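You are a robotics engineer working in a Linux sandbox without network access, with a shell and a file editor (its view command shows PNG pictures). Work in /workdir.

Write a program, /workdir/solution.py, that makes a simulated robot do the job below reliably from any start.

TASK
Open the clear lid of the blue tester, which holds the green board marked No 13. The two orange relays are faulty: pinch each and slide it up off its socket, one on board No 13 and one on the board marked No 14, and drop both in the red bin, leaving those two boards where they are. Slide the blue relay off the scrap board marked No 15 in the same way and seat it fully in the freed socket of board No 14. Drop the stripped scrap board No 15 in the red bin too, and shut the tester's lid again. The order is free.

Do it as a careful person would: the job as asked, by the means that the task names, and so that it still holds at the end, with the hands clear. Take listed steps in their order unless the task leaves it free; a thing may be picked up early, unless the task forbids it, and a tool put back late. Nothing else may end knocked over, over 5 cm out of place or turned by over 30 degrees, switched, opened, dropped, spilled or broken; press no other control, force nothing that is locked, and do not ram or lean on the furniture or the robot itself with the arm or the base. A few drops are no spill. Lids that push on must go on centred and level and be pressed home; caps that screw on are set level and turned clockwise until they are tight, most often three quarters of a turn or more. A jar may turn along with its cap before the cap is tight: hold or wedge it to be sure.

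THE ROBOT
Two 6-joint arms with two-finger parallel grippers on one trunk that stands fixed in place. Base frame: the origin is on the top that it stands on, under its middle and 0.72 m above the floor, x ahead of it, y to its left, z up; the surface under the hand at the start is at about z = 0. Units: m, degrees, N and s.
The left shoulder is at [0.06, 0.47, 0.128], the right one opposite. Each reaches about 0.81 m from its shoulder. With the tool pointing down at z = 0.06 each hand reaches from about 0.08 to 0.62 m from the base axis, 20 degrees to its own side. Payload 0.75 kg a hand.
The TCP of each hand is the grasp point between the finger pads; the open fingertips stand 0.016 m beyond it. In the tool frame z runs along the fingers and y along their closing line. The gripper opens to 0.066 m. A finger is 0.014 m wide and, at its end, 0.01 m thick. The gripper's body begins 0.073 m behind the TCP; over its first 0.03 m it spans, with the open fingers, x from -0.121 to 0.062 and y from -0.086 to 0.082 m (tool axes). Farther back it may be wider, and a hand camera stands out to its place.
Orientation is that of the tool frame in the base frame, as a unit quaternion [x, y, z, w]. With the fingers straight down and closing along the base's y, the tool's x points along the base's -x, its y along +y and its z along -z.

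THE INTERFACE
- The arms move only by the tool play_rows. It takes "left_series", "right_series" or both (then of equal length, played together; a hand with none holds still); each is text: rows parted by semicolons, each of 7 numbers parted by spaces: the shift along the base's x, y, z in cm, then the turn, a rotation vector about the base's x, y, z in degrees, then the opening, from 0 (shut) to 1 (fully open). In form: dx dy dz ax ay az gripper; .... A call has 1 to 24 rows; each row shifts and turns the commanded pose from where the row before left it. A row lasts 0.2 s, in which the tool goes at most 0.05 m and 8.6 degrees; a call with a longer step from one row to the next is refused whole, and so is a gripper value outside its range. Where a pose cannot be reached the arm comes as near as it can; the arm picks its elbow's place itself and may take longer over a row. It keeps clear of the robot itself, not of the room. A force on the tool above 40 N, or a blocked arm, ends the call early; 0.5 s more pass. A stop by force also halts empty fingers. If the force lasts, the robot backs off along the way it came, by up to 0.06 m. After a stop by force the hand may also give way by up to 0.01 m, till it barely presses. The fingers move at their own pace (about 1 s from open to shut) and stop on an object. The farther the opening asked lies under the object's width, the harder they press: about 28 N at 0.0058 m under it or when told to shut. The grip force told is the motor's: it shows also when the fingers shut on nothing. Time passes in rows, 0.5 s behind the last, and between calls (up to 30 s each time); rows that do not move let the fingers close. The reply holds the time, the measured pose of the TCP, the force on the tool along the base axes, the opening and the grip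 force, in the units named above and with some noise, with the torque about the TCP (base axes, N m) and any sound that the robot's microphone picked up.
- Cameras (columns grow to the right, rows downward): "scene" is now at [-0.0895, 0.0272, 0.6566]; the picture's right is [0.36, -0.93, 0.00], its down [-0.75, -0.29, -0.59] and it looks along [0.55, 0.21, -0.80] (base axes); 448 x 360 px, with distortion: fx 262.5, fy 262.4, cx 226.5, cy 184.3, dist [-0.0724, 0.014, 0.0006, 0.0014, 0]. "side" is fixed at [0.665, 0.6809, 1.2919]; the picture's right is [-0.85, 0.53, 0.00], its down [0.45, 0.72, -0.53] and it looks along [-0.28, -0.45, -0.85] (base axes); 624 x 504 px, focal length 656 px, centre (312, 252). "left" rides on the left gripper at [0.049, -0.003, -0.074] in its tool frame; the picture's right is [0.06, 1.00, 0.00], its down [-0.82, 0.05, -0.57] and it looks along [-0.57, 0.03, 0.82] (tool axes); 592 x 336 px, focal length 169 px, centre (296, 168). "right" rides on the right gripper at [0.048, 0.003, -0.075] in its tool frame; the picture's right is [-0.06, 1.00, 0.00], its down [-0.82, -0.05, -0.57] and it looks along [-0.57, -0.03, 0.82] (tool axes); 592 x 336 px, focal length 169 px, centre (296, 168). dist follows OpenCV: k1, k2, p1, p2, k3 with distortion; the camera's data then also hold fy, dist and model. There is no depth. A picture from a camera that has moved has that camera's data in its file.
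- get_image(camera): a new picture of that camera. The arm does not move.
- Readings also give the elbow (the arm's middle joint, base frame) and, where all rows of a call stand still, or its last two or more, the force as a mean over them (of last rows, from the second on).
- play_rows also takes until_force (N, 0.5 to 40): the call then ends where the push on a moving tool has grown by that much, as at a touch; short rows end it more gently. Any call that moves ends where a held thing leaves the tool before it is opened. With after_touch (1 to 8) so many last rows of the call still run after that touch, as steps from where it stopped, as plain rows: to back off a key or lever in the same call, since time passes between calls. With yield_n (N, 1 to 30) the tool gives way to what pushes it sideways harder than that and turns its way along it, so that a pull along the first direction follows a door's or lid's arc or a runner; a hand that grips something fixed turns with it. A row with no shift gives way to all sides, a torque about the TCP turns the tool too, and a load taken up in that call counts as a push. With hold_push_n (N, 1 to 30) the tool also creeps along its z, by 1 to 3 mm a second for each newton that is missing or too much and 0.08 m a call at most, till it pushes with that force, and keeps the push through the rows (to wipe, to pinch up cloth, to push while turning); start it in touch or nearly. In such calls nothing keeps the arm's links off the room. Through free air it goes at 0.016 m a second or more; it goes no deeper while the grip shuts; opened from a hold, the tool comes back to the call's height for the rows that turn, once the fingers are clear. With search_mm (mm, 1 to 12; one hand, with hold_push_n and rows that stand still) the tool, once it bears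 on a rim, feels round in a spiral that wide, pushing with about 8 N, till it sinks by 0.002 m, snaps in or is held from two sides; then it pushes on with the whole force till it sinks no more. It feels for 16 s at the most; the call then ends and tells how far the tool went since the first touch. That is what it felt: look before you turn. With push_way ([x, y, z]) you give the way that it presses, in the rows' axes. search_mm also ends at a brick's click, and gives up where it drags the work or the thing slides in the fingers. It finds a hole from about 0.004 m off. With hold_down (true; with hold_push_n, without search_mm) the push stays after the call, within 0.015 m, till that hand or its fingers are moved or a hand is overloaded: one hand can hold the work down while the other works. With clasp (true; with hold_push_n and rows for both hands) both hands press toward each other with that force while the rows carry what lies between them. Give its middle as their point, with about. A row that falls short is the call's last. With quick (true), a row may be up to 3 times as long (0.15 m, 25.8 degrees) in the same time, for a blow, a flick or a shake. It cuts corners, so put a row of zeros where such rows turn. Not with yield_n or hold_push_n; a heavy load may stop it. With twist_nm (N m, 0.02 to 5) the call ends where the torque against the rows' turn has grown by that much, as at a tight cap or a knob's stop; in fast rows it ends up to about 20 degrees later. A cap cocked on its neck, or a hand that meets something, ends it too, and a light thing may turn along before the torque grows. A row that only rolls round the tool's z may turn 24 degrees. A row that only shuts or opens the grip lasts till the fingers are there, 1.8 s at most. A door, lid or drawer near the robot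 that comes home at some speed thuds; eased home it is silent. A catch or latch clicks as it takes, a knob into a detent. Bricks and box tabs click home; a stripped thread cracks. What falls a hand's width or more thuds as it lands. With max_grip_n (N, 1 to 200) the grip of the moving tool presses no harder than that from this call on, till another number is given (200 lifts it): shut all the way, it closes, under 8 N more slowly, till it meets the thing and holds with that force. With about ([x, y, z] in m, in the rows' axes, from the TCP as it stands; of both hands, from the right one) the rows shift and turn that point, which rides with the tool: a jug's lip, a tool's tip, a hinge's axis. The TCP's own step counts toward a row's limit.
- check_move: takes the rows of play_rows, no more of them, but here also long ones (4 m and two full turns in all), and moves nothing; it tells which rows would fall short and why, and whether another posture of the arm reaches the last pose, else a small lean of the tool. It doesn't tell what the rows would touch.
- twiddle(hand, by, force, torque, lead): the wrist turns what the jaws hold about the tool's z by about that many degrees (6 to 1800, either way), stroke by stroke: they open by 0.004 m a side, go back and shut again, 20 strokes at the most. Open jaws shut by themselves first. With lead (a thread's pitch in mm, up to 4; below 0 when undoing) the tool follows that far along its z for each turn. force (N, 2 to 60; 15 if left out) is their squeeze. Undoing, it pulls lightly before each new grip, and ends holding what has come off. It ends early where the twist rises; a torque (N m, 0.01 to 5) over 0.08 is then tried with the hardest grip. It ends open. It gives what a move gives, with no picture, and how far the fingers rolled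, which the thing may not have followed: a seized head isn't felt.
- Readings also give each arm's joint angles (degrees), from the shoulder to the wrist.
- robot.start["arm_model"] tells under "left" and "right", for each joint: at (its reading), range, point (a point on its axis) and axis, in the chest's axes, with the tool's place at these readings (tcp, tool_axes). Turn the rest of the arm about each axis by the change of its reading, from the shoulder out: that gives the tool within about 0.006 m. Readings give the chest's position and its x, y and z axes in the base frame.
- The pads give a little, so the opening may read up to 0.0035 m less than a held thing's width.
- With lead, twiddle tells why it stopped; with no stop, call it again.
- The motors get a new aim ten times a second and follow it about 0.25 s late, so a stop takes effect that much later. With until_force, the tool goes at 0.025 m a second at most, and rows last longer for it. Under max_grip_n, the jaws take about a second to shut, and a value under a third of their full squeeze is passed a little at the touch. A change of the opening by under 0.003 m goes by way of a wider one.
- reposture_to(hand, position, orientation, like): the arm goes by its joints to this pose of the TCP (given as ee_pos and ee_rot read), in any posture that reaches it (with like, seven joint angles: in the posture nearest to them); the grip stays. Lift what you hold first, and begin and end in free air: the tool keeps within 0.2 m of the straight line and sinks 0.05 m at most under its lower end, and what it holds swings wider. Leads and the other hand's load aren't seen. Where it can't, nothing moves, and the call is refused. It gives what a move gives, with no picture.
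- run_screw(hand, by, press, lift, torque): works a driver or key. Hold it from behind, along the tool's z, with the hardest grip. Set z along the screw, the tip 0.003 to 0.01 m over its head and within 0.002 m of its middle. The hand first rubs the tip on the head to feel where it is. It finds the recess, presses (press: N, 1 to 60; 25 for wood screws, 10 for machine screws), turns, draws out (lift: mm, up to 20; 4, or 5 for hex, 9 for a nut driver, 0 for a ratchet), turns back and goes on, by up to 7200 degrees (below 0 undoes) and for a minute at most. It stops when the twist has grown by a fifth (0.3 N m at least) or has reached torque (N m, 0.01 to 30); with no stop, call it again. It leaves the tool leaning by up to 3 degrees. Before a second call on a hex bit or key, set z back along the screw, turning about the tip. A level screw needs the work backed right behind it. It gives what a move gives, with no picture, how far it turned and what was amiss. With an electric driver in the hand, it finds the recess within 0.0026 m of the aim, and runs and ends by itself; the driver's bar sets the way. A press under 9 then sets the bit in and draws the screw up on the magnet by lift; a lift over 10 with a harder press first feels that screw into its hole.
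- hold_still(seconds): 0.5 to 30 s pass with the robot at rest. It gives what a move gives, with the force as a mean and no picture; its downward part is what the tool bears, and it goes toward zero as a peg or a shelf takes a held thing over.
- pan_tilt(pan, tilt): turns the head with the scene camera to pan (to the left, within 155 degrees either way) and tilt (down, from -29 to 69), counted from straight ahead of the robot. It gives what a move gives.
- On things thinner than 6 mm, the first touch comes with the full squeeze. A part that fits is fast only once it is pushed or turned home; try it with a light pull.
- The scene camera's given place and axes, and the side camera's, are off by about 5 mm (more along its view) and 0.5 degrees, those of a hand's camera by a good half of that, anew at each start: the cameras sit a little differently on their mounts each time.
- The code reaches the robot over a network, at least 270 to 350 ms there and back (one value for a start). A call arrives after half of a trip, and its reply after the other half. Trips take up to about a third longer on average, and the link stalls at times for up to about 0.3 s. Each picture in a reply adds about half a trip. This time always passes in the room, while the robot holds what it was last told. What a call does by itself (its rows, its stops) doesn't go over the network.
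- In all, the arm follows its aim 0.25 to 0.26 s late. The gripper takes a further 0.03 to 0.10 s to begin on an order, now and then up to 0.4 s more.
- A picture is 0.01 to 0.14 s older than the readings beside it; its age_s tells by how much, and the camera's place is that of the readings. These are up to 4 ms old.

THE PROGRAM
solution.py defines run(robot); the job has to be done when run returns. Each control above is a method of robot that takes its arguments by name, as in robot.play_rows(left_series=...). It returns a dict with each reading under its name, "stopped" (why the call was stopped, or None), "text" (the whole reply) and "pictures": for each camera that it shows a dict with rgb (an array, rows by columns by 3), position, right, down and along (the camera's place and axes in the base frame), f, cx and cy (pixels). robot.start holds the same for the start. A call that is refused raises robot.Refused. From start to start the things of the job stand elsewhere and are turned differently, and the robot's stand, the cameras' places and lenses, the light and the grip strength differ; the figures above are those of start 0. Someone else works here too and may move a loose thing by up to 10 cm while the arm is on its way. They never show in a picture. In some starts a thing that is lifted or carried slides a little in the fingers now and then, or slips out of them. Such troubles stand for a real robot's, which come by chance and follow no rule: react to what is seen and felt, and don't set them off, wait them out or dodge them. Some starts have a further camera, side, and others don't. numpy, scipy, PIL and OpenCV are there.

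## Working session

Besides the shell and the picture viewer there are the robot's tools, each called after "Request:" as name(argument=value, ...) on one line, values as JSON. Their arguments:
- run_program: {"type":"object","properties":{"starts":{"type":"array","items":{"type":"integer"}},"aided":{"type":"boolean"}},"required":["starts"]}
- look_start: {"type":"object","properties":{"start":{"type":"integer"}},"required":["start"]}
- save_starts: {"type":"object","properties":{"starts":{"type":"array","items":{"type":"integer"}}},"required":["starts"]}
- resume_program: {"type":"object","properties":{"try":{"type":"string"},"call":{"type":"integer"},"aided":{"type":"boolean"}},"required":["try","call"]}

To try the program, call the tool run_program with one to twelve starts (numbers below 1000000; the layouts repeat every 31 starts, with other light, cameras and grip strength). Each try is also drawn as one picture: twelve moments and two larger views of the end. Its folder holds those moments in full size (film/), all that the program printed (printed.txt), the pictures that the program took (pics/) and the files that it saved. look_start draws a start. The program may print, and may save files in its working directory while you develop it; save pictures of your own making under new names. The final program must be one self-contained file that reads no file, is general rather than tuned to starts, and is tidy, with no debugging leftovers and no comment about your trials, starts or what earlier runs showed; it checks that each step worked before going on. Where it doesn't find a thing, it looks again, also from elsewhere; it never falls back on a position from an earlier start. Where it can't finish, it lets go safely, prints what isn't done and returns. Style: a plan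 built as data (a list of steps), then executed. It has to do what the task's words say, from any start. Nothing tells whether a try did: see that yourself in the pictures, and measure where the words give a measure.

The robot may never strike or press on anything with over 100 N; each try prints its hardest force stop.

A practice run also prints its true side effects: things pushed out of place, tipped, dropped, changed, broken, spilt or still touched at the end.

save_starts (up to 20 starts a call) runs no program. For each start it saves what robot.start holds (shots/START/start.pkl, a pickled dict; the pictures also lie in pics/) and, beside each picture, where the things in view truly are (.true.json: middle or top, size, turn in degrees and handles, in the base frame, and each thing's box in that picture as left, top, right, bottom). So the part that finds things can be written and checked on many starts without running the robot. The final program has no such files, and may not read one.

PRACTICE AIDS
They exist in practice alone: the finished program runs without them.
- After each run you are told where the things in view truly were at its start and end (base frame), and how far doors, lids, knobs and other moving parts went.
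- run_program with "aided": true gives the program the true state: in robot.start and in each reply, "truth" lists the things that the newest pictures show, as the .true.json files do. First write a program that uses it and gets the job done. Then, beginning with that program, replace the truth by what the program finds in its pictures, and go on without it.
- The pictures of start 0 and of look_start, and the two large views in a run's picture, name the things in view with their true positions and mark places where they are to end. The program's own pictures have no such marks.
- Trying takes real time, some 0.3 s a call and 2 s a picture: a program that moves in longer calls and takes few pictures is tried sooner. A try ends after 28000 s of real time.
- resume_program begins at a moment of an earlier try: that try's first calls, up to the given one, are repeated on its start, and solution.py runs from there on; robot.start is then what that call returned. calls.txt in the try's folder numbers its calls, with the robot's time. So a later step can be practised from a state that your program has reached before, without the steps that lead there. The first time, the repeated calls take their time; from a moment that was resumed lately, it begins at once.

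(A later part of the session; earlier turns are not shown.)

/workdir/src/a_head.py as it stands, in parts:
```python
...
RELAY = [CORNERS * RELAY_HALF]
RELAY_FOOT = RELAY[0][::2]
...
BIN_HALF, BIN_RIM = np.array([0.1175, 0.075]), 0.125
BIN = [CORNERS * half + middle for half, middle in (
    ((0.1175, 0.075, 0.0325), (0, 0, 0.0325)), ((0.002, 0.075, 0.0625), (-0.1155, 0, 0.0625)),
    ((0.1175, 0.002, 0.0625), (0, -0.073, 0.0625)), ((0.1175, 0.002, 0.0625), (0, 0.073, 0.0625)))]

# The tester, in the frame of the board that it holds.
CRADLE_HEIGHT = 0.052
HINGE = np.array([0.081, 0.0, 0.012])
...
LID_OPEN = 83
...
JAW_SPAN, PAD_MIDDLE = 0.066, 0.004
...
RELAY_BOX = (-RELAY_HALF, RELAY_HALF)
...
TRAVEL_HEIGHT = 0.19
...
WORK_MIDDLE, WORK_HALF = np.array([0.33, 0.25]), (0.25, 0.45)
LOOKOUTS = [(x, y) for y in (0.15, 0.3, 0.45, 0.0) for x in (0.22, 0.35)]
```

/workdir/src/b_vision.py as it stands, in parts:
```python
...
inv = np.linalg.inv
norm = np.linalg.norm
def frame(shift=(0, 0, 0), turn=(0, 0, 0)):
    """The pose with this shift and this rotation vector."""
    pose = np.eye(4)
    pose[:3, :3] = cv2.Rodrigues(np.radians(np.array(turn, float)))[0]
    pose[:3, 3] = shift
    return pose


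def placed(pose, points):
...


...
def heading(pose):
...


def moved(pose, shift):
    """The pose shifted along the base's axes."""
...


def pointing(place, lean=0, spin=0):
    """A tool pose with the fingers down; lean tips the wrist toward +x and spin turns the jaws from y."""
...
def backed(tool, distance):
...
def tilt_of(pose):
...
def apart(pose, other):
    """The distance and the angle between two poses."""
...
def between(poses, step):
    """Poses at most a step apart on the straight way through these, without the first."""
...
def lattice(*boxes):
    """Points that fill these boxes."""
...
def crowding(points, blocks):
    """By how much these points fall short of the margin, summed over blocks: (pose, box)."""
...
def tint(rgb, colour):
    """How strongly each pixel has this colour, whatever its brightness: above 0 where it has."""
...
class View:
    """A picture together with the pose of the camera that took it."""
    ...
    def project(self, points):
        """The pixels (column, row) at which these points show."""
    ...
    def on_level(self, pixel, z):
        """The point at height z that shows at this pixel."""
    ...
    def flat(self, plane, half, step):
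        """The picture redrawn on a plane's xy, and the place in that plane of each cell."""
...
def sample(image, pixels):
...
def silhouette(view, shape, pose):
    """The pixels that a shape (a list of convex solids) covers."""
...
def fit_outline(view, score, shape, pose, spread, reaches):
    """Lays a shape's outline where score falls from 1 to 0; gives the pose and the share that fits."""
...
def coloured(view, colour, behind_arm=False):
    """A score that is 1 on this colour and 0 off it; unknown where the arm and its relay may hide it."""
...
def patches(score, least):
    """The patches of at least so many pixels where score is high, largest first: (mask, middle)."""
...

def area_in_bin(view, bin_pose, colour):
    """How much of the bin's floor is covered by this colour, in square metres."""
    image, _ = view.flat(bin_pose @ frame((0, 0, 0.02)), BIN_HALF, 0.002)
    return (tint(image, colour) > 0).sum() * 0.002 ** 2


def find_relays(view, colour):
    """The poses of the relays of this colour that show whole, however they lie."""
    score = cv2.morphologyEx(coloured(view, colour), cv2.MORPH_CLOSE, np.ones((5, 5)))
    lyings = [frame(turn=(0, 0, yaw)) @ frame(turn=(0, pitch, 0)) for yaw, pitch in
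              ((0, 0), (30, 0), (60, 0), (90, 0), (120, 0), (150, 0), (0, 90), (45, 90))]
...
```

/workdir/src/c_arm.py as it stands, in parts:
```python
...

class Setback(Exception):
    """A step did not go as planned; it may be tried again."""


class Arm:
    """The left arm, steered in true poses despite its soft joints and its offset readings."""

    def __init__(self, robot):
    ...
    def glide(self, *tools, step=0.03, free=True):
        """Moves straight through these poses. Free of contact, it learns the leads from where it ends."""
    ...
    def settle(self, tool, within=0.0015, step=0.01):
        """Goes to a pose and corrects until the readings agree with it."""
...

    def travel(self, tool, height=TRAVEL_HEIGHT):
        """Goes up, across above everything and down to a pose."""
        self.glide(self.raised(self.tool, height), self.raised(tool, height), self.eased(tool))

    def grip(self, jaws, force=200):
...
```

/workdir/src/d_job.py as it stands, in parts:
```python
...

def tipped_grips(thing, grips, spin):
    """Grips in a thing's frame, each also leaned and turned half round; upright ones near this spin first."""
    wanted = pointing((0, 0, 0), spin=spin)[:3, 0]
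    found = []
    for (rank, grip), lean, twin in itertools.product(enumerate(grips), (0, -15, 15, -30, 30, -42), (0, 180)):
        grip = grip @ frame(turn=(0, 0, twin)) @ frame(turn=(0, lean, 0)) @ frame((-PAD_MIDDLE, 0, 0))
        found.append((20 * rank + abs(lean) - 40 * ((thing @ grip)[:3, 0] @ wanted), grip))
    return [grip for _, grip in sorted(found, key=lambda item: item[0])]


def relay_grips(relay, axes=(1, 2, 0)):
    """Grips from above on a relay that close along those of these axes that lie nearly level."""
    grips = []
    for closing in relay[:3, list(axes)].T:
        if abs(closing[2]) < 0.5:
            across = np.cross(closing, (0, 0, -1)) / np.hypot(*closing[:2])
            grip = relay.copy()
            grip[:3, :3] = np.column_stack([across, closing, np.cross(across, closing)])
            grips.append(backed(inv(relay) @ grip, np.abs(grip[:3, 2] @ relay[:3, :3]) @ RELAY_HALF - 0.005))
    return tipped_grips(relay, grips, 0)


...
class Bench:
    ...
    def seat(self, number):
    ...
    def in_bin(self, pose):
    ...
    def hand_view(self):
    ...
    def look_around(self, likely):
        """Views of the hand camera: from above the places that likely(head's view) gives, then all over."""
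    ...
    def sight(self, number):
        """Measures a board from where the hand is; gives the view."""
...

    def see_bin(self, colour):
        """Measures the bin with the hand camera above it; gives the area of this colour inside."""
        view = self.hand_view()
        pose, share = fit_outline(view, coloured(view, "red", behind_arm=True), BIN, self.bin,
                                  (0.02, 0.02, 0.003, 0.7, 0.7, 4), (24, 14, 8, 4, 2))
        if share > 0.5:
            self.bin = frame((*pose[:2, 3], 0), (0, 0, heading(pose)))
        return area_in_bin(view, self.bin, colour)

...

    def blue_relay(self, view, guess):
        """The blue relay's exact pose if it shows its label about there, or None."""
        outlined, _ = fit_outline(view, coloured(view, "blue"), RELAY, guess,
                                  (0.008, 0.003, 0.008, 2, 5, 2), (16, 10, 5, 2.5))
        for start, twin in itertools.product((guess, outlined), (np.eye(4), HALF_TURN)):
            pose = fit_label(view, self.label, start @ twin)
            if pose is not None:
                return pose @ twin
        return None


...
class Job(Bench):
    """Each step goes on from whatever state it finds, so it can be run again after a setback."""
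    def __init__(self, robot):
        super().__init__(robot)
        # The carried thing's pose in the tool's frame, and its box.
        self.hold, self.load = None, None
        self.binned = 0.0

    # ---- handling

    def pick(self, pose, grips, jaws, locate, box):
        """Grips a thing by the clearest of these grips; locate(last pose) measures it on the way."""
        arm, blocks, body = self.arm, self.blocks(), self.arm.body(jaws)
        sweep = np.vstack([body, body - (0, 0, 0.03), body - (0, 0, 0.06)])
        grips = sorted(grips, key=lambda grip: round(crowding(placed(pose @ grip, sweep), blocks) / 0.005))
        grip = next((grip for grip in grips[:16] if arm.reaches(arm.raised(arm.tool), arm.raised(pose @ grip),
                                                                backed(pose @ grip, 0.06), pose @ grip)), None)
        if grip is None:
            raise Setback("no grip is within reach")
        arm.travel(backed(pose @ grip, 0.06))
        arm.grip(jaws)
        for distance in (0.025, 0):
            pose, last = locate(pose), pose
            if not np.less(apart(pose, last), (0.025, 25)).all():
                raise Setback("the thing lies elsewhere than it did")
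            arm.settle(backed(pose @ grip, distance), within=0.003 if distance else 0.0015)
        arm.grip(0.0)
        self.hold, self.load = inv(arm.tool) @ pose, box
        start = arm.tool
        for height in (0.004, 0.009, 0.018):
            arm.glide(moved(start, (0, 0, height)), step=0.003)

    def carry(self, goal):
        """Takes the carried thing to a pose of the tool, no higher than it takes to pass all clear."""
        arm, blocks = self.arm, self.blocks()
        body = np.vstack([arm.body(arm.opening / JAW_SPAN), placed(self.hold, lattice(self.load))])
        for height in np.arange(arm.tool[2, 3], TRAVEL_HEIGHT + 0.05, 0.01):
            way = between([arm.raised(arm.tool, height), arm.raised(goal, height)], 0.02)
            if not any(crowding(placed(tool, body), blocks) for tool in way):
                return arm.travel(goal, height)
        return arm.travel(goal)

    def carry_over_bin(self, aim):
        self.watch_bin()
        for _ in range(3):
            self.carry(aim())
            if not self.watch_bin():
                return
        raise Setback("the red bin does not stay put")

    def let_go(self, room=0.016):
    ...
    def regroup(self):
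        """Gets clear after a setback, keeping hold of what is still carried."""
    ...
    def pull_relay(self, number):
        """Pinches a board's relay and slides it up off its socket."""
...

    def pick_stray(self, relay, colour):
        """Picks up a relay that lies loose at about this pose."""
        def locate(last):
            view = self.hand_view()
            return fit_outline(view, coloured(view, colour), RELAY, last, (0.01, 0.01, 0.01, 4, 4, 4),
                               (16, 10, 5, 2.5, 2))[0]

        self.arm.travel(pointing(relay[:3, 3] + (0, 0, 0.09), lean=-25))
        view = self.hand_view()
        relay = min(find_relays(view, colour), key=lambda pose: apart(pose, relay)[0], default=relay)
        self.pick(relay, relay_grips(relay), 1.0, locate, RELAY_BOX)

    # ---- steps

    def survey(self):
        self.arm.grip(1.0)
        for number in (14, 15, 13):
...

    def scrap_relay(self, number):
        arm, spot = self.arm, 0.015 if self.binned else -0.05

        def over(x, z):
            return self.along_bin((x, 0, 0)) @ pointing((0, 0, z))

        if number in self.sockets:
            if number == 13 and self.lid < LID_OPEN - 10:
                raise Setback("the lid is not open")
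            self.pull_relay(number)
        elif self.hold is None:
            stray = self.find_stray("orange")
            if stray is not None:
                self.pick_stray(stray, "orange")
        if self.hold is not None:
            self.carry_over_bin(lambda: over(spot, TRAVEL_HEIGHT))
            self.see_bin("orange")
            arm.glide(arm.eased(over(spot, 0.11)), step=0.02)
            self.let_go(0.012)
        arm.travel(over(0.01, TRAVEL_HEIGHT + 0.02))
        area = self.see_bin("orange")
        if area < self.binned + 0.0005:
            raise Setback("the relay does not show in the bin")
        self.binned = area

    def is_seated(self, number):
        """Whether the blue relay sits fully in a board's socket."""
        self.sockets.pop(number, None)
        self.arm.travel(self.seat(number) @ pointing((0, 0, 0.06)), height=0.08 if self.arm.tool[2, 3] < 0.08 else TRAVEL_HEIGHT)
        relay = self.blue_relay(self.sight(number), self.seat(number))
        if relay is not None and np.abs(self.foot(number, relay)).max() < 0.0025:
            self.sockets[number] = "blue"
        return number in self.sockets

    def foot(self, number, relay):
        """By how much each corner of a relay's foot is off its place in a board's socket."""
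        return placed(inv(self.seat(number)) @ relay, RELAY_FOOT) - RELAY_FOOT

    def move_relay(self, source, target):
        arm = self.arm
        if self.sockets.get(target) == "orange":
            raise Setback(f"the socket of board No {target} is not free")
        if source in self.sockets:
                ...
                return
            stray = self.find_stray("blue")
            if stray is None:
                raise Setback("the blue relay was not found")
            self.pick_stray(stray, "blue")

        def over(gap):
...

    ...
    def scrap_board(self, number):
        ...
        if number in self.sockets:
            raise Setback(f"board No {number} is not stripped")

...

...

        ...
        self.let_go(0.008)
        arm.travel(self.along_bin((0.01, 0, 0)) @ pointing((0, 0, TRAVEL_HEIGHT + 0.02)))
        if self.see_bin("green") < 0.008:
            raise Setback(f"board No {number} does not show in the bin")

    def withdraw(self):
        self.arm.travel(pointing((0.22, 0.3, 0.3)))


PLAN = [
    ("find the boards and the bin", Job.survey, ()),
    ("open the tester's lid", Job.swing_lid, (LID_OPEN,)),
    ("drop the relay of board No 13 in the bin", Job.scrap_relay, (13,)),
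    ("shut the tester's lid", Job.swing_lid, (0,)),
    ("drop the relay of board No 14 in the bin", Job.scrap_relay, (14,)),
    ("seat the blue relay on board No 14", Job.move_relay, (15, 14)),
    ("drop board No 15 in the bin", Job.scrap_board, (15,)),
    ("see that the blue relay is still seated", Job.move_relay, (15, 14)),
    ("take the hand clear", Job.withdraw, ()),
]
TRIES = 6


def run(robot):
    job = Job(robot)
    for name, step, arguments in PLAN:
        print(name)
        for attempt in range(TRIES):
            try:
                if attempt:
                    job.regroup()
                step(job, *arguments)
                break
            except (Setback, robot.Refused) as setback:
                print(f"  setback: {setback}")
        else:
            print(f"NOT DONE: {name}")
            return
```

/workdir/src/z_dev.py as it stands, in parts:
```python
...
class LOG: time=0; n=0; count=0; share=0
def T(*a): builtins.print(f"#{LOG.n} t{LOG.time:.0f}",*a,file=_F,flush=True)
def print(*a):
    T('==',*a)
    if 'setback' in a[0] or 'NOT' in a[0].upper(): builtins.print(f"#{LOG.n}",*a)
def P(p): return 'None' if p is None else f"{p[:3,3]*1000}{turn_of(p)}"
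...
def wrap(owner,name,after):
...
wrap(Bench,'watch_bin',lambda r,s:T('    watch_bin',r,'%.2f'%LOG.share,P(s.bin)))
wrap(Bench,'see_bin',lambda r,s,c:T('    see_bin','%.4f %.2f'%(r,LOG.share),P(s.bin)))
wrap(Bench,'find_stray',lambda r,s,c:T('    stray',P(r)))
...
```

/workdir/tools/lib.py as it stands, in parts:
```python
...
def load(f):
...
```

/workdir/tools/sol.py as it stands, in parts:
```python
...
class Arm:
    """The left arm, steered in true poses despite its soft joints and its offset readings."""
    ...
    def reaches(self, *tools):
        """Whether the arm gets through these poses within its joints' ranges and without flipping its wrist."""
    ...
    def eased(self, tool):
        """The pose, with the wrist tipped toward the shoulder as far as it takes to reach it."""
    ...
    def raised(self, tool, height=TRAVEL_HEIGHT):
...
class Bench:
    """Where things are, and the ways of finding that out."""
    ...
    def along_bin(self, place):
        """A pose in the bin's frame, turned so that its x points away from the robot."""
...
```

```bash
cd /workdir; cat > tools/binlook.py <<'EOF'
from lib import *
import pickle
class R: pass
def vis(view,binp,fm):
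    pts=np.stack(np.meshgrid(np.linspace(-.098,.098,15),np.linspace(-.056,.056,9),[0.025],indexing='ij'),-1).reshape(-1,3)
    px=view.project(placed(binp,pts)); ok=np.nan_to_num(sample(fm,px))>0.5 if fm is not None else np.ones(len(pts),bool)
    cam=placed(inv(binp),view.camera[:3,3]); s=(0.125-0.025)/(cam[2]-0.025); top=pts+s*(cam-pts)
    return ok&(np.abs(top[:,:2])<BIN_HALF).all(1)
res={}
for s in range(31):
    r=R(); r.start=pickle.load(open(f'shots/{s}/start.pkl','rb')); b=Bench(r)
    t=[x for x in json.load(open(f'shots/{s}/pics/000_scene.true.json'))['things'] if x['name']=='reject bin'][0]
    b.bin=frame((*t['centre'][:2],0),(0,0,t['yaw']-90))
    v=View(r.start['pictures']['left']); fm=np.ones(v.rgb.shape[:2]); fm[130:,:]=0; fm[130:,262:345]=1
    h=vis(View(r.start['pictures']['scene']),b.bin,None)
    for x in (-0.14,-0.1,-0.06,-0.02):
      for z in (0.2,0.25,0.3):
        for spin,y in ((0,0),(-45,0.02),(-90,0.03)):
            tool=b.arm.eased(b.along_bin((x,y,0))@pointing((0,0,z),spin=spin))
            v.camera=tool@b.mount; m=vis(v,b.bin,fm); ok=b.arm.reaches(tool)
            res.setdefault((x,z,spin),[]).append((m.mean()*ok,(m|h).mean()*ok,180-tilt_of(tool)))
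for k,a in res.items(): a=np.array(a); print(k,(a[:,:2].min(0)*100).round(),(a[:,:2].mean(0)*100).round(),a[:,2].max().round())
EOF
cd tools; sed -i "s#shots/#/workdir/shots/#g" binlook.py; python3 binlook.py
```

```text
(-0.14, 0.2, 0) [63. 71.] [79. 83.] 22.0
(-0.14, 0.2, -45) [30. 80.] [44. 86.] 18.0
(-0.14, 0.2, -90) [70. 93.] [78. 99.] 14.0
(-0.14, 0.25, 0) [40. 73.] [77. 86.] 30.0
(-0.14, 0.25, -45) [43. 87.] [61. 92.] 24.0
(-0.14, 0.25, -90) [84. 89.] [94. 99.] 22.0
(-0.14, 0.3, 0) [16. 81.] [68. 91.] 38.0
(-0.14, 0.3, -45) [59. 86.] [79. 93.] 32.0
(-0.14, 0.3, -90) [50. 80.] [90. 97.] 30.0
(-0.1, 0.2, 0) [69. 84.] [88. 93.] 26.0
(-0.1, 0.2, -45) [65. 93.] [75. 99.] 20.0
(-0.1, 0.2, -90) [ 79. 100.] [ 87. 100.] 18.0
(-0.1, 0.25, 0) [62. 92.] [87. 97.] 32.0
(-0.1, 0.25, -45) [71. 91.] [87. 99.] 28.0
(-0.1, 0.25, -90) [81. 87.] [95. 99.] 26.0
(-0.1, 0.3, 0) [44. 93.] [81. 98.] 40.0
(-0.1, 0.3, -45) [67. 78.] [93. 96.] 36.0
(-0.1, 0.3, -90) [40. 78.] [86. 96.] 34.0
(-0.06, 0.2, 0) [78. 92.] [ 93. 100.] 30.0
(-0.06, 0.2, -45) [84. 90.] [90. 99.] 26.0
(-0.06, 0.2, -90) [87. 97.] [ 92. 100.] 24.0
(-0.06, 0.25, 0) [72. 80.] [91. 99.] 36.0
(-0.06, 0.25, -45) [68. 78.] [92. 95.] 32.0
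(-0.06, 0.25, -90) [69. 87.] [94. 99.] 32.0
(-0.06, 0.3, 0) [61. 73.] [87. 96.] 44.0
(-0.06, 0.3, -45) [27. 73.] [81. 88.] 40.0
(-0.06, 0.3, -90) [33. 78.] [79. 94.] 38.0
(-0.02, 0.2, 0) [63. 73.] [86. 91.] 38.0
(-0.02, 0.2, -45) [58. 74.] [89. 92.] 34.0
(-0.02, 0.2, -90) [82. 89.] [94. 98.] 32.0
(-0.02, 0.25, 0) [48. 71.] [83. 87.] 44.0
(-0.02, 0.25, -45) [27. 71.] [78. 87.] 40.0
(-0.02, 0.25, -90) [56. 84.] [91. 97.] 38.0
(-0.02, 0.3, 0) [31. 67.] [76. 83.] 48.0
(-0.02, 0.3, -45) [ 0. 67.] [53. 81.] 48.0
(-0.02, 0.3, -90) [11. 76.] [67. 92.] 46.0
```

```bash
cd /workdir/tools; python3 -c "
from lib import *
import pickle
class R: pass
r=R(); r.start=pickle.load(open('/workdir/shots/0/start.pkl','rb')); a=Arm(r)
print(a.low,a.high); print(a.points*1000)
for p in [(0.22,0.2,0.03),(0.38,0.2,0.03),(0.3,0.3,0.03),(0.18,0.3,0.02)]:
  print(p,[s for s in range(-240,241,20) if a.reaches(a.raised(pointing(p)),pointing(p),*[pointing(p,spin=s*k/3) for k in (1,2,3)])], [l for l in range(-60,61,10) if a.reaches(a.raised(pointing(p)),pointing(p),pointing(p,lean=l))])
"; cd ..; python3 tools/m.py view/a.png 2 1.6 start0/pics/000_side.png runs/011_start6/pics/000_side.png
```

```text
[-175. -104.    2. -175. -105. -175.] [175.  70. 178. 175. 126. 175.]
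[[ 60.1 470.1  80. ]
 [ 60.1 470.1 128. ]
 [ 30.  491.3 431.7]
 [172.  391.2 530.7]
 [243.  341.1 580.2]
 [242.4 341.6 475.5]]
(0.22, 0.2, 0.03) [-220, -200, -180, -160, -140, -120, -100, -80, -60, -40, -20, 0, 20, 40, 60, 80, 100] [-60, -50, -40, -30, -20, -10, 0, 10, 20, 30, 40, 50, 60]
(0.38, 0.2, 0.03) [-200, -180, -160, -140, -120, -100, -80, -60, -40, -20, 0, 20, 40, 60, 80, 100, 120] [-60, -50, -40, -30, -20, -10, 0, 10, 20, 30, 40, 50, 60]
(0.3, 0.3, 0.03) [-200, -180, -160, -140, -120, -100, -80, -60, -40, -20, 0, 20, 40, 60, 80, 100, 120] [-60, -50, -40, -30, -20, -10, 0, 10, 20, 30, 40, 50, 60]
(0.18, 0.3, 0.02) [-220, -200, -180, -160, -140, -120, -100, -80, -60, -40, -20, 0, 20, 40, 60, 80, 100] [-60, -50, -40, -30, -20, -10, 0, 10, 20, 30, 40, 50, 60]
```

View /workdir/view/a.png

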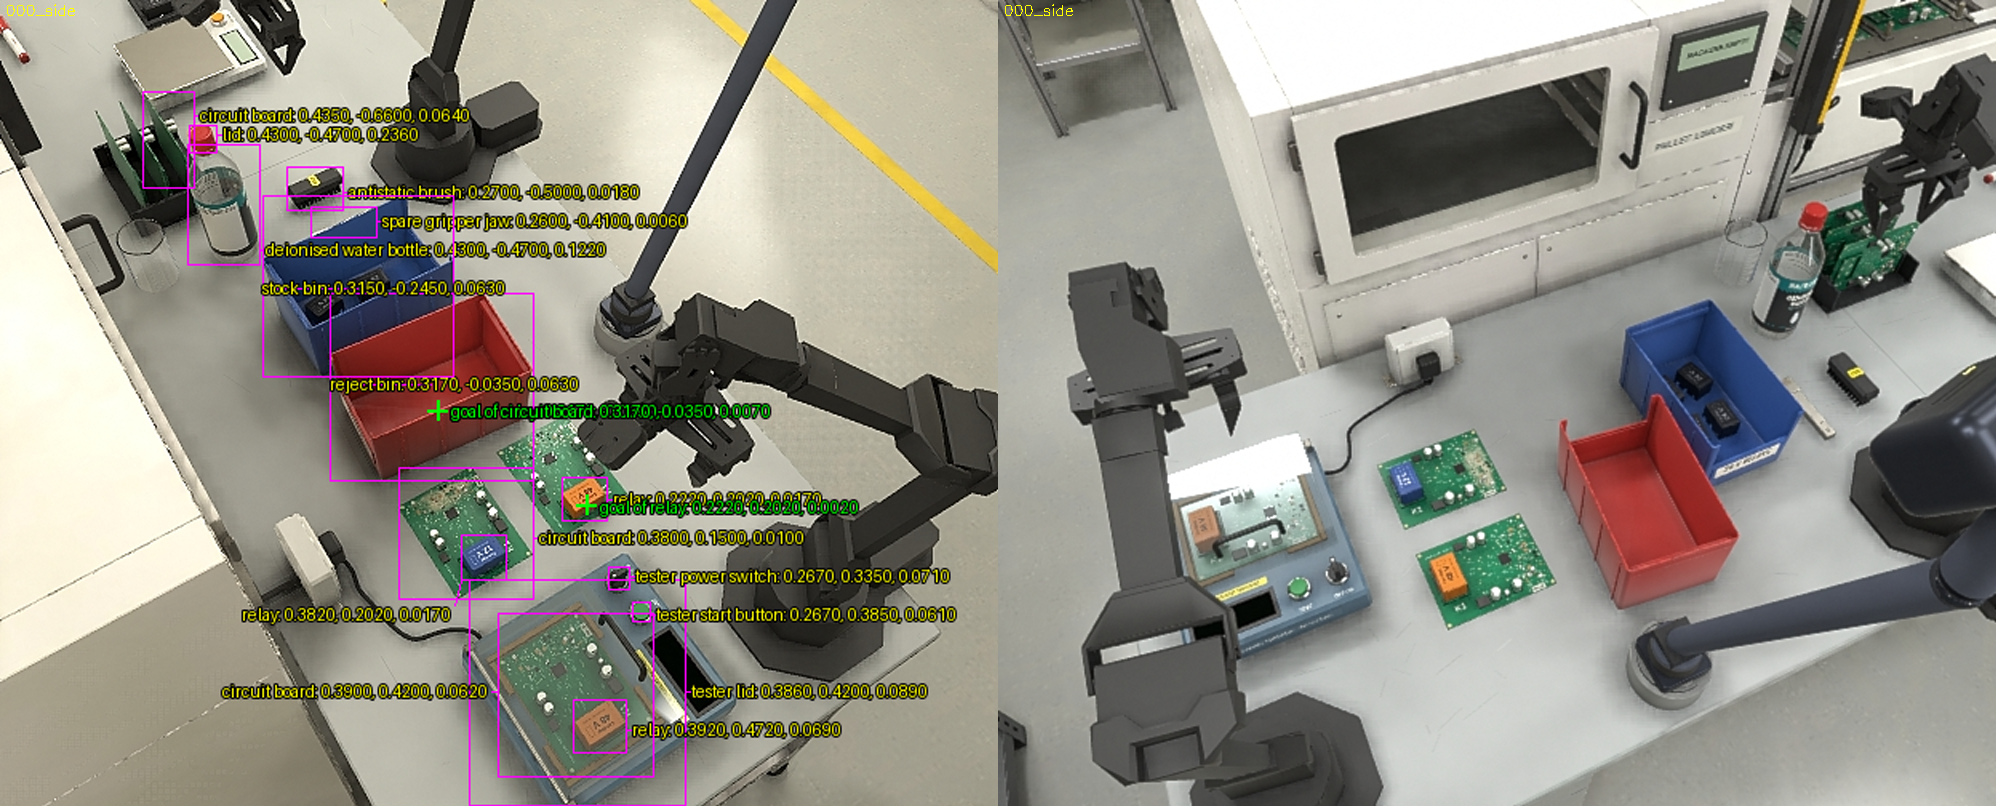

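```bash
cd /workdir; cp -r src src_v2; python3 - <<'EOF'
import re
def sub(path, old, new, n=1):
    s=open(path).read()
    assert s.count(old)>=1, (path, old[:60])
    open(path,'w').write(s.replace(old,new,n))
H,V,A,J='src/a_head.py','src/b_vision.py','src/c_arm.py','src/d_job.py'
sub(H,'''    ((0.1175, 0.002, 0.0625), (0, -0.073, 0.0625)), ((0.1175, 0.002, 0.0625), (0, 0.073, 0.0625)))]
''','''    ((0.1175, 0.002, 0.0625), (0, -0.073, 0.0625)), ((0.1175, 0.002, 0.0625), (0, 0.073, 0.0625)))]
BIN_MOUTH = [np.array([(x, y, z) for x, z in ((-0.1175, 0.125), (0.1175, 0.125), (0.1175, 0.065))
                       for y in (-0.075, 0.075)])]
''')
sub(V,'''def area_in_bin(view, bin_pose, colour):
    """How much of the bin's floor is covered by this colour, in square metres."""
    image, _ = view.flat(bin_pose @ frame((0, 0, 0.02)), BIN_HALF, 0.002)
    return (tint(image, colour) > 0).sum() * 0.002 ** 2


def find_relays(view, colour):
    """The poses of the relays of this colour that show whole, however they lie."""
    score = cv2.morphologyEx(coloured(view, colour), cv2.MORPH_CLOSE, np.ones((5, 5)))
''','''def find_relays(view, score):
    """The poses of the relays that show whole where score is high, however they lie."""
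''')
sub(A,'''class Setback(Exception):
    """A step did not go as planned; it may be tried again."""
''','''class Setback(Exception):
    """A step did not go as planned; it may be tried again."""


class Impasse(Setback):
    """A step cannot be done, and trying again will not help."""
''')
sub(A,'''    def travel(self, tool, height=TRAVEL_HEIGHT):
        """Goes up, across above everything and down to a pose."""
        self.glide(self.raised(self.tool, height), self.raised(tool, height), self.eased(tool))
''','''    def way_to(self, tool, height=TRAVEL_HEIGHT):
        """Poses that lead up, across and down to this one, unwinding the wrist on the way if need be."""
        start, end = self.raised(self.tool, height), self.raised(tool, height)
        unwound = self.eased(pointing((start + end)[:3, 3] / 2, spin=-45))
        ways = [start, end, self.eased(tool)], [start, unwound, end, self.eased(tool)]
        return next((way for way in ways if self.reaches(*way)), ways[0])

    def travel(self, tool, height=TRAVEL_HEIGHT):
        self.glide(*self.way_to(tool, height))
''')
sub(J,'''def tipped_grips(thing, grips, spin):
    """Grips in a thing's frame, each also leaned and turned half round; upright ones near this spin first."""''',
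'''def tipped_grips(thing, grips, spin, best_lean=0):
    """Grips in a thing's frame, each also leaned and turned half round; those near this spin and lean first."""''')
sub(J,'20 * rank + abs(lean) - 40','20 * rank + abs(lean - best_lean) - 40')
sub(J,'def relay_grips(relay, axes=(1, 2, 0)):','def relay_grips(relay, axes=(1, 2, 0), best_lean=0):')
sub(J,'return tipped_grips(relay, grips, 0)','return tipped_grips(relay, grips, 0, best_lean)')
s=open(J).read()
a=s.index('    def see_bin(self, colour):'); b=s.index('    def blue_relay(self, view, guess):')
s=s[:a]+'''    def see_bin(self):
        """Measures the bin with the hand camera above it; gives the view."""
        view = self.hand_view()
        pose, share = fit_outline(view, coloured(view, "red", behind_arm=True), BIN, self.bin,
                                  (0.02, 0.02, 0.003, 0.7, 0.7, 4), (24, 14, 8, 4, 2))
        if share > 0.5:
            self.bin = frame((*pose[:2, 3], 0), (0, 0, heading(pose)))
        return view

    def area_in_bin(self, colour):
        """How much of the bin's floor shows this colour, in square metres."""
        step, covered = 0.002, False
        for x in (-0.03, -0.1):
            self.arm.travel(self.along_bin((x, 0.03, 0)) @ pointing((0, 0, 0.2), spin=-90))
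            image, _ = self.see_bin().flat(self.bin @ frame((0, 0, 0.02)), BIN_HALF, step)
            covered |= tint(image, colour) > 0
        return covered.sum() * step ** 2

    def astray(self, view, colour):
        """A score that is 1 where this colour shows, but not in the bin nor in a socket known to hold it."""
        score = cv2.morphologyEx(coloured(view, colour), cv2.MORPH_CLOSE, np.ones((5, 5)))
        score[silhouette(view, BIN_MOUTH, self.bin) > 0] = 0
        for number in self.sockets:
            if self.sockets[number] == colour:
                score[silhouette(view, [1.3 * RELAY[0]], self.seat(number)) > 0] = 0
        return score

    def find_stray(self, colour):
        """The pose of a relay that lies loose on the bench, or None."""
        def likely(view):
            here = self.arm.tool[:2, 3]
            places = [view.on_level(middle, 0.04)[:2] for _, middle in patches(self.astray(view, colour), 25)]
            places = sorted((place for place in places if (np.abs(place - WORK_MIDDLE) < WORK_HALF).all()),
                            key=lambda place: norm(place - here))
            return [here, *places[:3]]

        for view in self.look_around(likely):
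            for relay in find_relays(view, self.astray(view, colour)):
                self.arm.travel(pointing(relay[:3, 3] + (-0.01, 0, 0.11)))
                near = self.hand_view()
                for pose in find_relays(near, self.astray(near, colour)):
                    if not self.in_bin(pose):
                        return pose
        return None

'''+s[b:]
a=s.index('    def pick(self, pose, grips'); b=s.index('    def carry_over_bin(')
s=s[:a]+'''    def pick(self, pose, grips, jaws, locate, box):
        """Grips a thing by the clearest of these grips; locate(last pose) measures it on the way."""
        arm, blocks, body = self.arm, self.blocks(), self.arm.body(jaws)
        sweep = np.vstack([body, body - (0, 0, 0.03), body - (0, 0, 0.06)])
        grips = sorted(grips, key=lambda grip: round(crowding(placed(pose @ grip, sweep), blocks) / 0.005))
        grip = next((grip for grip in grips[:16]
                     if arm.reaches(*arm.way_to(backed(pose @ grip, 0.06)), pose @ grip)), None)
        if grip is None:
            raise Setback("no grip is within reach")
        arm.travel(backed(pose @ grip, 0.06))
        arm.grip(jaws)
        for distance in (0.025, 0):
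            pose, last = locate(pose), pose
            if not np.less(apart(pose, last), (0.025, 25)).all():
                raise Setback("the thing lies elsewhere than it did")
            arm.settle(backed(pose @ grip, distance), within=0.003 if distance else 0.0015)
        arm.grip(0.0)
        self.hold, self.load = inv(arm.tool) @ pose, box
        start = arm.tool
        for height in (0.004, 0.009, 0.018):
            arm.glide(moved(start, (0, 0, height)), step=0.003)

    def laden_body(self):
        """Points of the gripper and of what it carries, in the tool's frame."""
        return np.vstack([self.arm.body(self.arm.opening / JAW_SPAN), placed(self.hold, lattice(self.load))])

    def carry(self, goal):
        """Takes the carried thing to a pose of the tool, no higher than it takes to pass all clear."""
        arm, blocks, body = self.arm, self.blocks(), self.laden_body()
        for height in np.arange(arm.tool[2, 3], TRAVEL_HEIGHT + 0.05, 0.01):
            way = arm.way_to(goal, height)
            if not any(crowding(placed(tool, body), blocks) for tool in between(way[:-1], 0.02)):
                return arm.glide(*way)
        return arm.travel(goal)

    def set_down(self, tool):
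        """Puts the carried thing on the nearest free spot of the bench, with the tool turned like this one."""
        arm, blocks = self.arm, self.blocks()[1:]
        tool = moved(tool, -tool[:3, 3])
        tool[2, 3] = -placed(tool @ self.hold, lattice(self.load))[:, 2].min()
        room = np.vstack([placed(tool, self.laden_body()), placed(tool, arm.body(1.0)), lattice(ELBOW_ROOM)])
        spot = min(SPOTS, key=lambda spot: 50 * crowding(room + spot, blocks) + norm(spot - arm.tool[:3, 3]))
        self.carry(moved(tool, spot + (0, 0, 0.02)))
        arm.glide(moved(tool, spot), step=0.004, free=False)
        self.let_go()
        arm.glide(backed(arm.tool, 0.05), step=0.015)

'''+s[b:]
a=s.index('    def pick_stray(self'); b=s.index('    # ---- steps')
s=s[:a]+'''    def pick_stray(self, relay, grips, colour):
        """Picks up a relay that lies loose at about this pose."""
        def locate(last):
            view = self.hand_view()
            return fit_outline(view, self.astray(view, colour), RELAY, last, (0.01, 0.01, 0.01, 4, 4, 4),
                               (16, 10, 5, 2.5, 2))[0]

        self.pick(relay, grips, 1.0, locate, RELAY_BOX)

    def fetch_blue_relay(self, target):
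        """Picks up the fallen blue relay, rolling it over on the bench until its label is on top."""
        arm = self.arm
        for _ in range(7):
            relay = self.find_stray("blue")
            if relay is None:
                raise Impasse("the blue relay was not found")
            relay = max((relay @ frame(turn=(roll, 0, 0)) for roll in range(0, 360, 90)), key=lambda pose: pose[2, 2])
            arm.travel(pointing(relay[:3, 3] + (0, 0, 0.065)), height=0)
            upright = self.blue_relay(self.hand_view(), relay)
            if upright is None:
                self.pick_stray(relay, relay_grips(relay, axes=[0] if tilt_of(relay) < 35 else [1, 2], best_lean=15),
                                "blue")
                self.set_down(pointing((0, 0, 0), lean=-48))
                continue
            self.pick_stray(upright, relay_grips(upright, axes=[1]), "blue")
            above = self.seat(target) @ frame((0, 0, 0.012)) @ inv(self.hold)
            if arm.reaches(*arm.way_to(above)) and not crowding(placed(above, arm.body(0.5)), self.blocks()):
                return
            self.set_down(inv(self.hold))
        raise Impasse("the blue relay could not be set upright")

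'''+s[b:]
a=s.index('    def scrap_relay(self'); b=s.index('    def foot(self')
s=s[:a]+'''    def scrap_relay(self, number):
        arm, spot = self.arm, 0.015 if self.binned else -0.045

        def over(z):
            return self.along_bin((spot, 0, 0)) @ pointing((0, 0, z))

        if number in self.sockets:
            if number == 13 and self.lid < LID_OPEN - 10:
                raise Impasse("the lid is not open")
            self.pull_relay(number)
        elif self.hold is None:
            stray = self.find_stray("orange")
            if stray is None and not self.gained_relay():
                raise Impasse("the relay shows neither in the bin nor on the bench")
            if stray is None:
                return
            self.pick_stray(stray, relay_grips(stray), "orange")
        self.carry_over_bin(lambda: over(TRAVEL_HEIGHT))
        self.see_bin()
        arm.glide(arm.eased(over(0.11)), step=0.02)
        self.let_go(0.012)
        if not self.gained_relay():
            raise Setback("the relay does not show in the bin")

    def gained_relay(self):
        """Whether the bin holds more orange than when this was last so."""
        area = self.area_in_bin("orange")
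        gained = area > self.binned + 0.0005
        if gained:
            self.binned = area
        return gained

    def is_seated(self, number):
        """Whether the blue relay sits fully in a board's socket."""
        above = self.seat(number) @ pointing((0, 0, 0.06))
        self.sockets.pop(number, None)
        self.arm.travel(above, height=0.08 if apart(above, self.arm.tool)[0] < 0.04 else TRAVEL_HEIGHT)
        relay = self.blue_relay(self.sight(number), self.seat(number))
        if relay is not None and np.abs(self.foot(number, relay)).max() < 0.0025:
            self.sockets[number] = "blue"
        return number in self.sockets

'''+s[b:]
a=s.index('    def withdraw(self):')
s=s[:a]+'''    def withdraw(self):
        self.arm.travel(pointing((0.22, 0.3, 0.3)))

    def empty_hand(self):
        if self.hold is not None:
            self.set_down(frame(turn=(0, 0, heading(self.arm.tool @ self.hold))) @ inv(self.hold))

    def perform(self, step, *arguments):
        """Runs a step, and again after a setback; tells whether it was done."""
        for _ in range(TRIES):
            try:
                if self.upset:
                    self.regroup()
                self.upset = False
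                step(self, *arguments)
                return True
            except (Setback, self.robot.Refused, np.linalg.LinAlgError) as setback:
                print(f"  setback: {setback}")
                self.upset = True
                if isinstance(setback, Impasse):
                    break
        return False


# What is to be done, the step that does it, and whether all later steps depend on it.
PLAN = [
    ("find the boards and the bin", (Job.survey,), True),
    ("open the tester's lid", (Job.swing_lid, LID_OPEN), False),
    ("drop the relay of board No 13 in the bin", (Job.scrap_relay, 13), False),
    ("shut the tester's lid", (Job.swing_lid, 0), False),
    ("drop the relay of board No 14 in the bin", (Job.scrap_relay, 14), False),
    ("seat the blue relay on board No 14", (Job.move_relay, 15, 14), False),
    ("drop board No 15 in the bin", (Job.scrap_board, 15), False),
    ("see that the blue relay is still seated", (Job.move_relay, 15, 14), False),
    ("take the hand clear", (Job.withdraw,), False),
]


def run(robot):
    job, undone = Job(robot), []
    for index, (name, step, vital) in enumerate(PLAN):
        print(name)
        if not job.perform(*step):
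            job.perform(Job.empty_hand)
            undone += [later for later, _, _ in PLAN[index:]] if vital else [name]
            if vital:
                break
    print("Not done: " + "; ".join(undone) if undone else "All done.")
'''
open(J,'w').write(s)
sub(J,'''            raise Setback(f"the socket of board No {target} is not free")''','''            raise Impasse(f"the socket of board No {target} is not free")''')
sub(J,'''            stray = self.find_stray("blue")
            if stray is None:
                raise Setback("the blue relay was not found")
            self.pick_stray(stray, "blue")
''','''            self.fetch_blue_relay(target)
''')
sub(J,'raise Setback(f"board No {number} is not stripped")','raise Impasse(f"board No {number} is not stripped")')
sub(J,'''        arm.travel(self.along_bin((0.01, 0, 0)) @ pointing((0, 0, TRAVEL_HEIGHT + 0.02)))
        if self.see_bin("green") < 0.008:''','''        if self.area_in_bin("green") < 0.005:''')
sub(J,'''        self.binned = 0.0
''','''        self.binned, self.upset = 0.0, False
''')
sub(J,'''        """The blue relay's exact pose if it shows its label about there, or None."""''','''        """The blue relay's exact pose if it shows its label about there, either way round, or None."""''')
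sub(J,'''                return pose @ twin
''','''                return pose
''')
sub(J,'''        return placed(inv(self.seat(number)) @ relay, RELAY_FOOT) - RELAY_FOOT''','''        return placed(inv(self.seat(number)) @ relay, RELAY_FOOT) - RELAY_FOOT''')
sub(H,'''LOOKOUTS = [(x, y) for y in (0.15, 0.3, 0.45, 0.0) for x in (0.22, 0.35)]
''','''LOOKOUTS = [(x, y) for y in (0.15, 0.3, 0.45, 0.0) for x in (0.22, 0.35)]
# Spots on which a thing may be put down, and the room that it needs there to be gripped again.
SPOTS = np.mgrid[0.16:0.45:0.02, 0.05:0.35:0.02, 0:1].reshape(3, -1).T
ELBOW_ROOM = ((-0.035, -0.04, 0), (0.025, 0.04, 0.03))

TRIES = 8
''')
sub('src/z_dev.py','''wrap(Bench,'see_bin',lambda r,s,c:T('    see_bin','%.4f %.2f'%(r,LOG.share),P(s.bin)))''','''wrap(Bench,'see_bin',lambda r,s:T('    see_bin','%.2f'%(LOG.share),P(s.bin)))
wrap(Bench,'area_in_bin',lambda r,s,c:T('    area %.4f'%r))''')
sub('src/z_dev.py',"'NOT' in a[0].upper()","'done' in a[0]")
EOF
tools/build.sh src/z_dev.py; python3 -c "import solution"; rm -f trace.txt
cat > tools/tr.sh <<'EOF'
#!/bin/bash
# tr.sh run from to [all]
f=/workdir/runs/$1/trace.txt
pat="TEXT\|truth\| to \["; [ "$4" = m ] && pat="truth"; [ "$4" = t ] && pat="TEXT\| to \["; [ "$4" = a ] && pat="zzzz"
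awk -v a=${2:-0} -v b=${3:-9999} '{n=substr($1,2)+0; if(n>=a&&n<=b)print}' $f | grep -v "$pat" | cut -c1-${W:-170}
EOF
chmod +x tools/tr.sh
```

```text
(no output)
```

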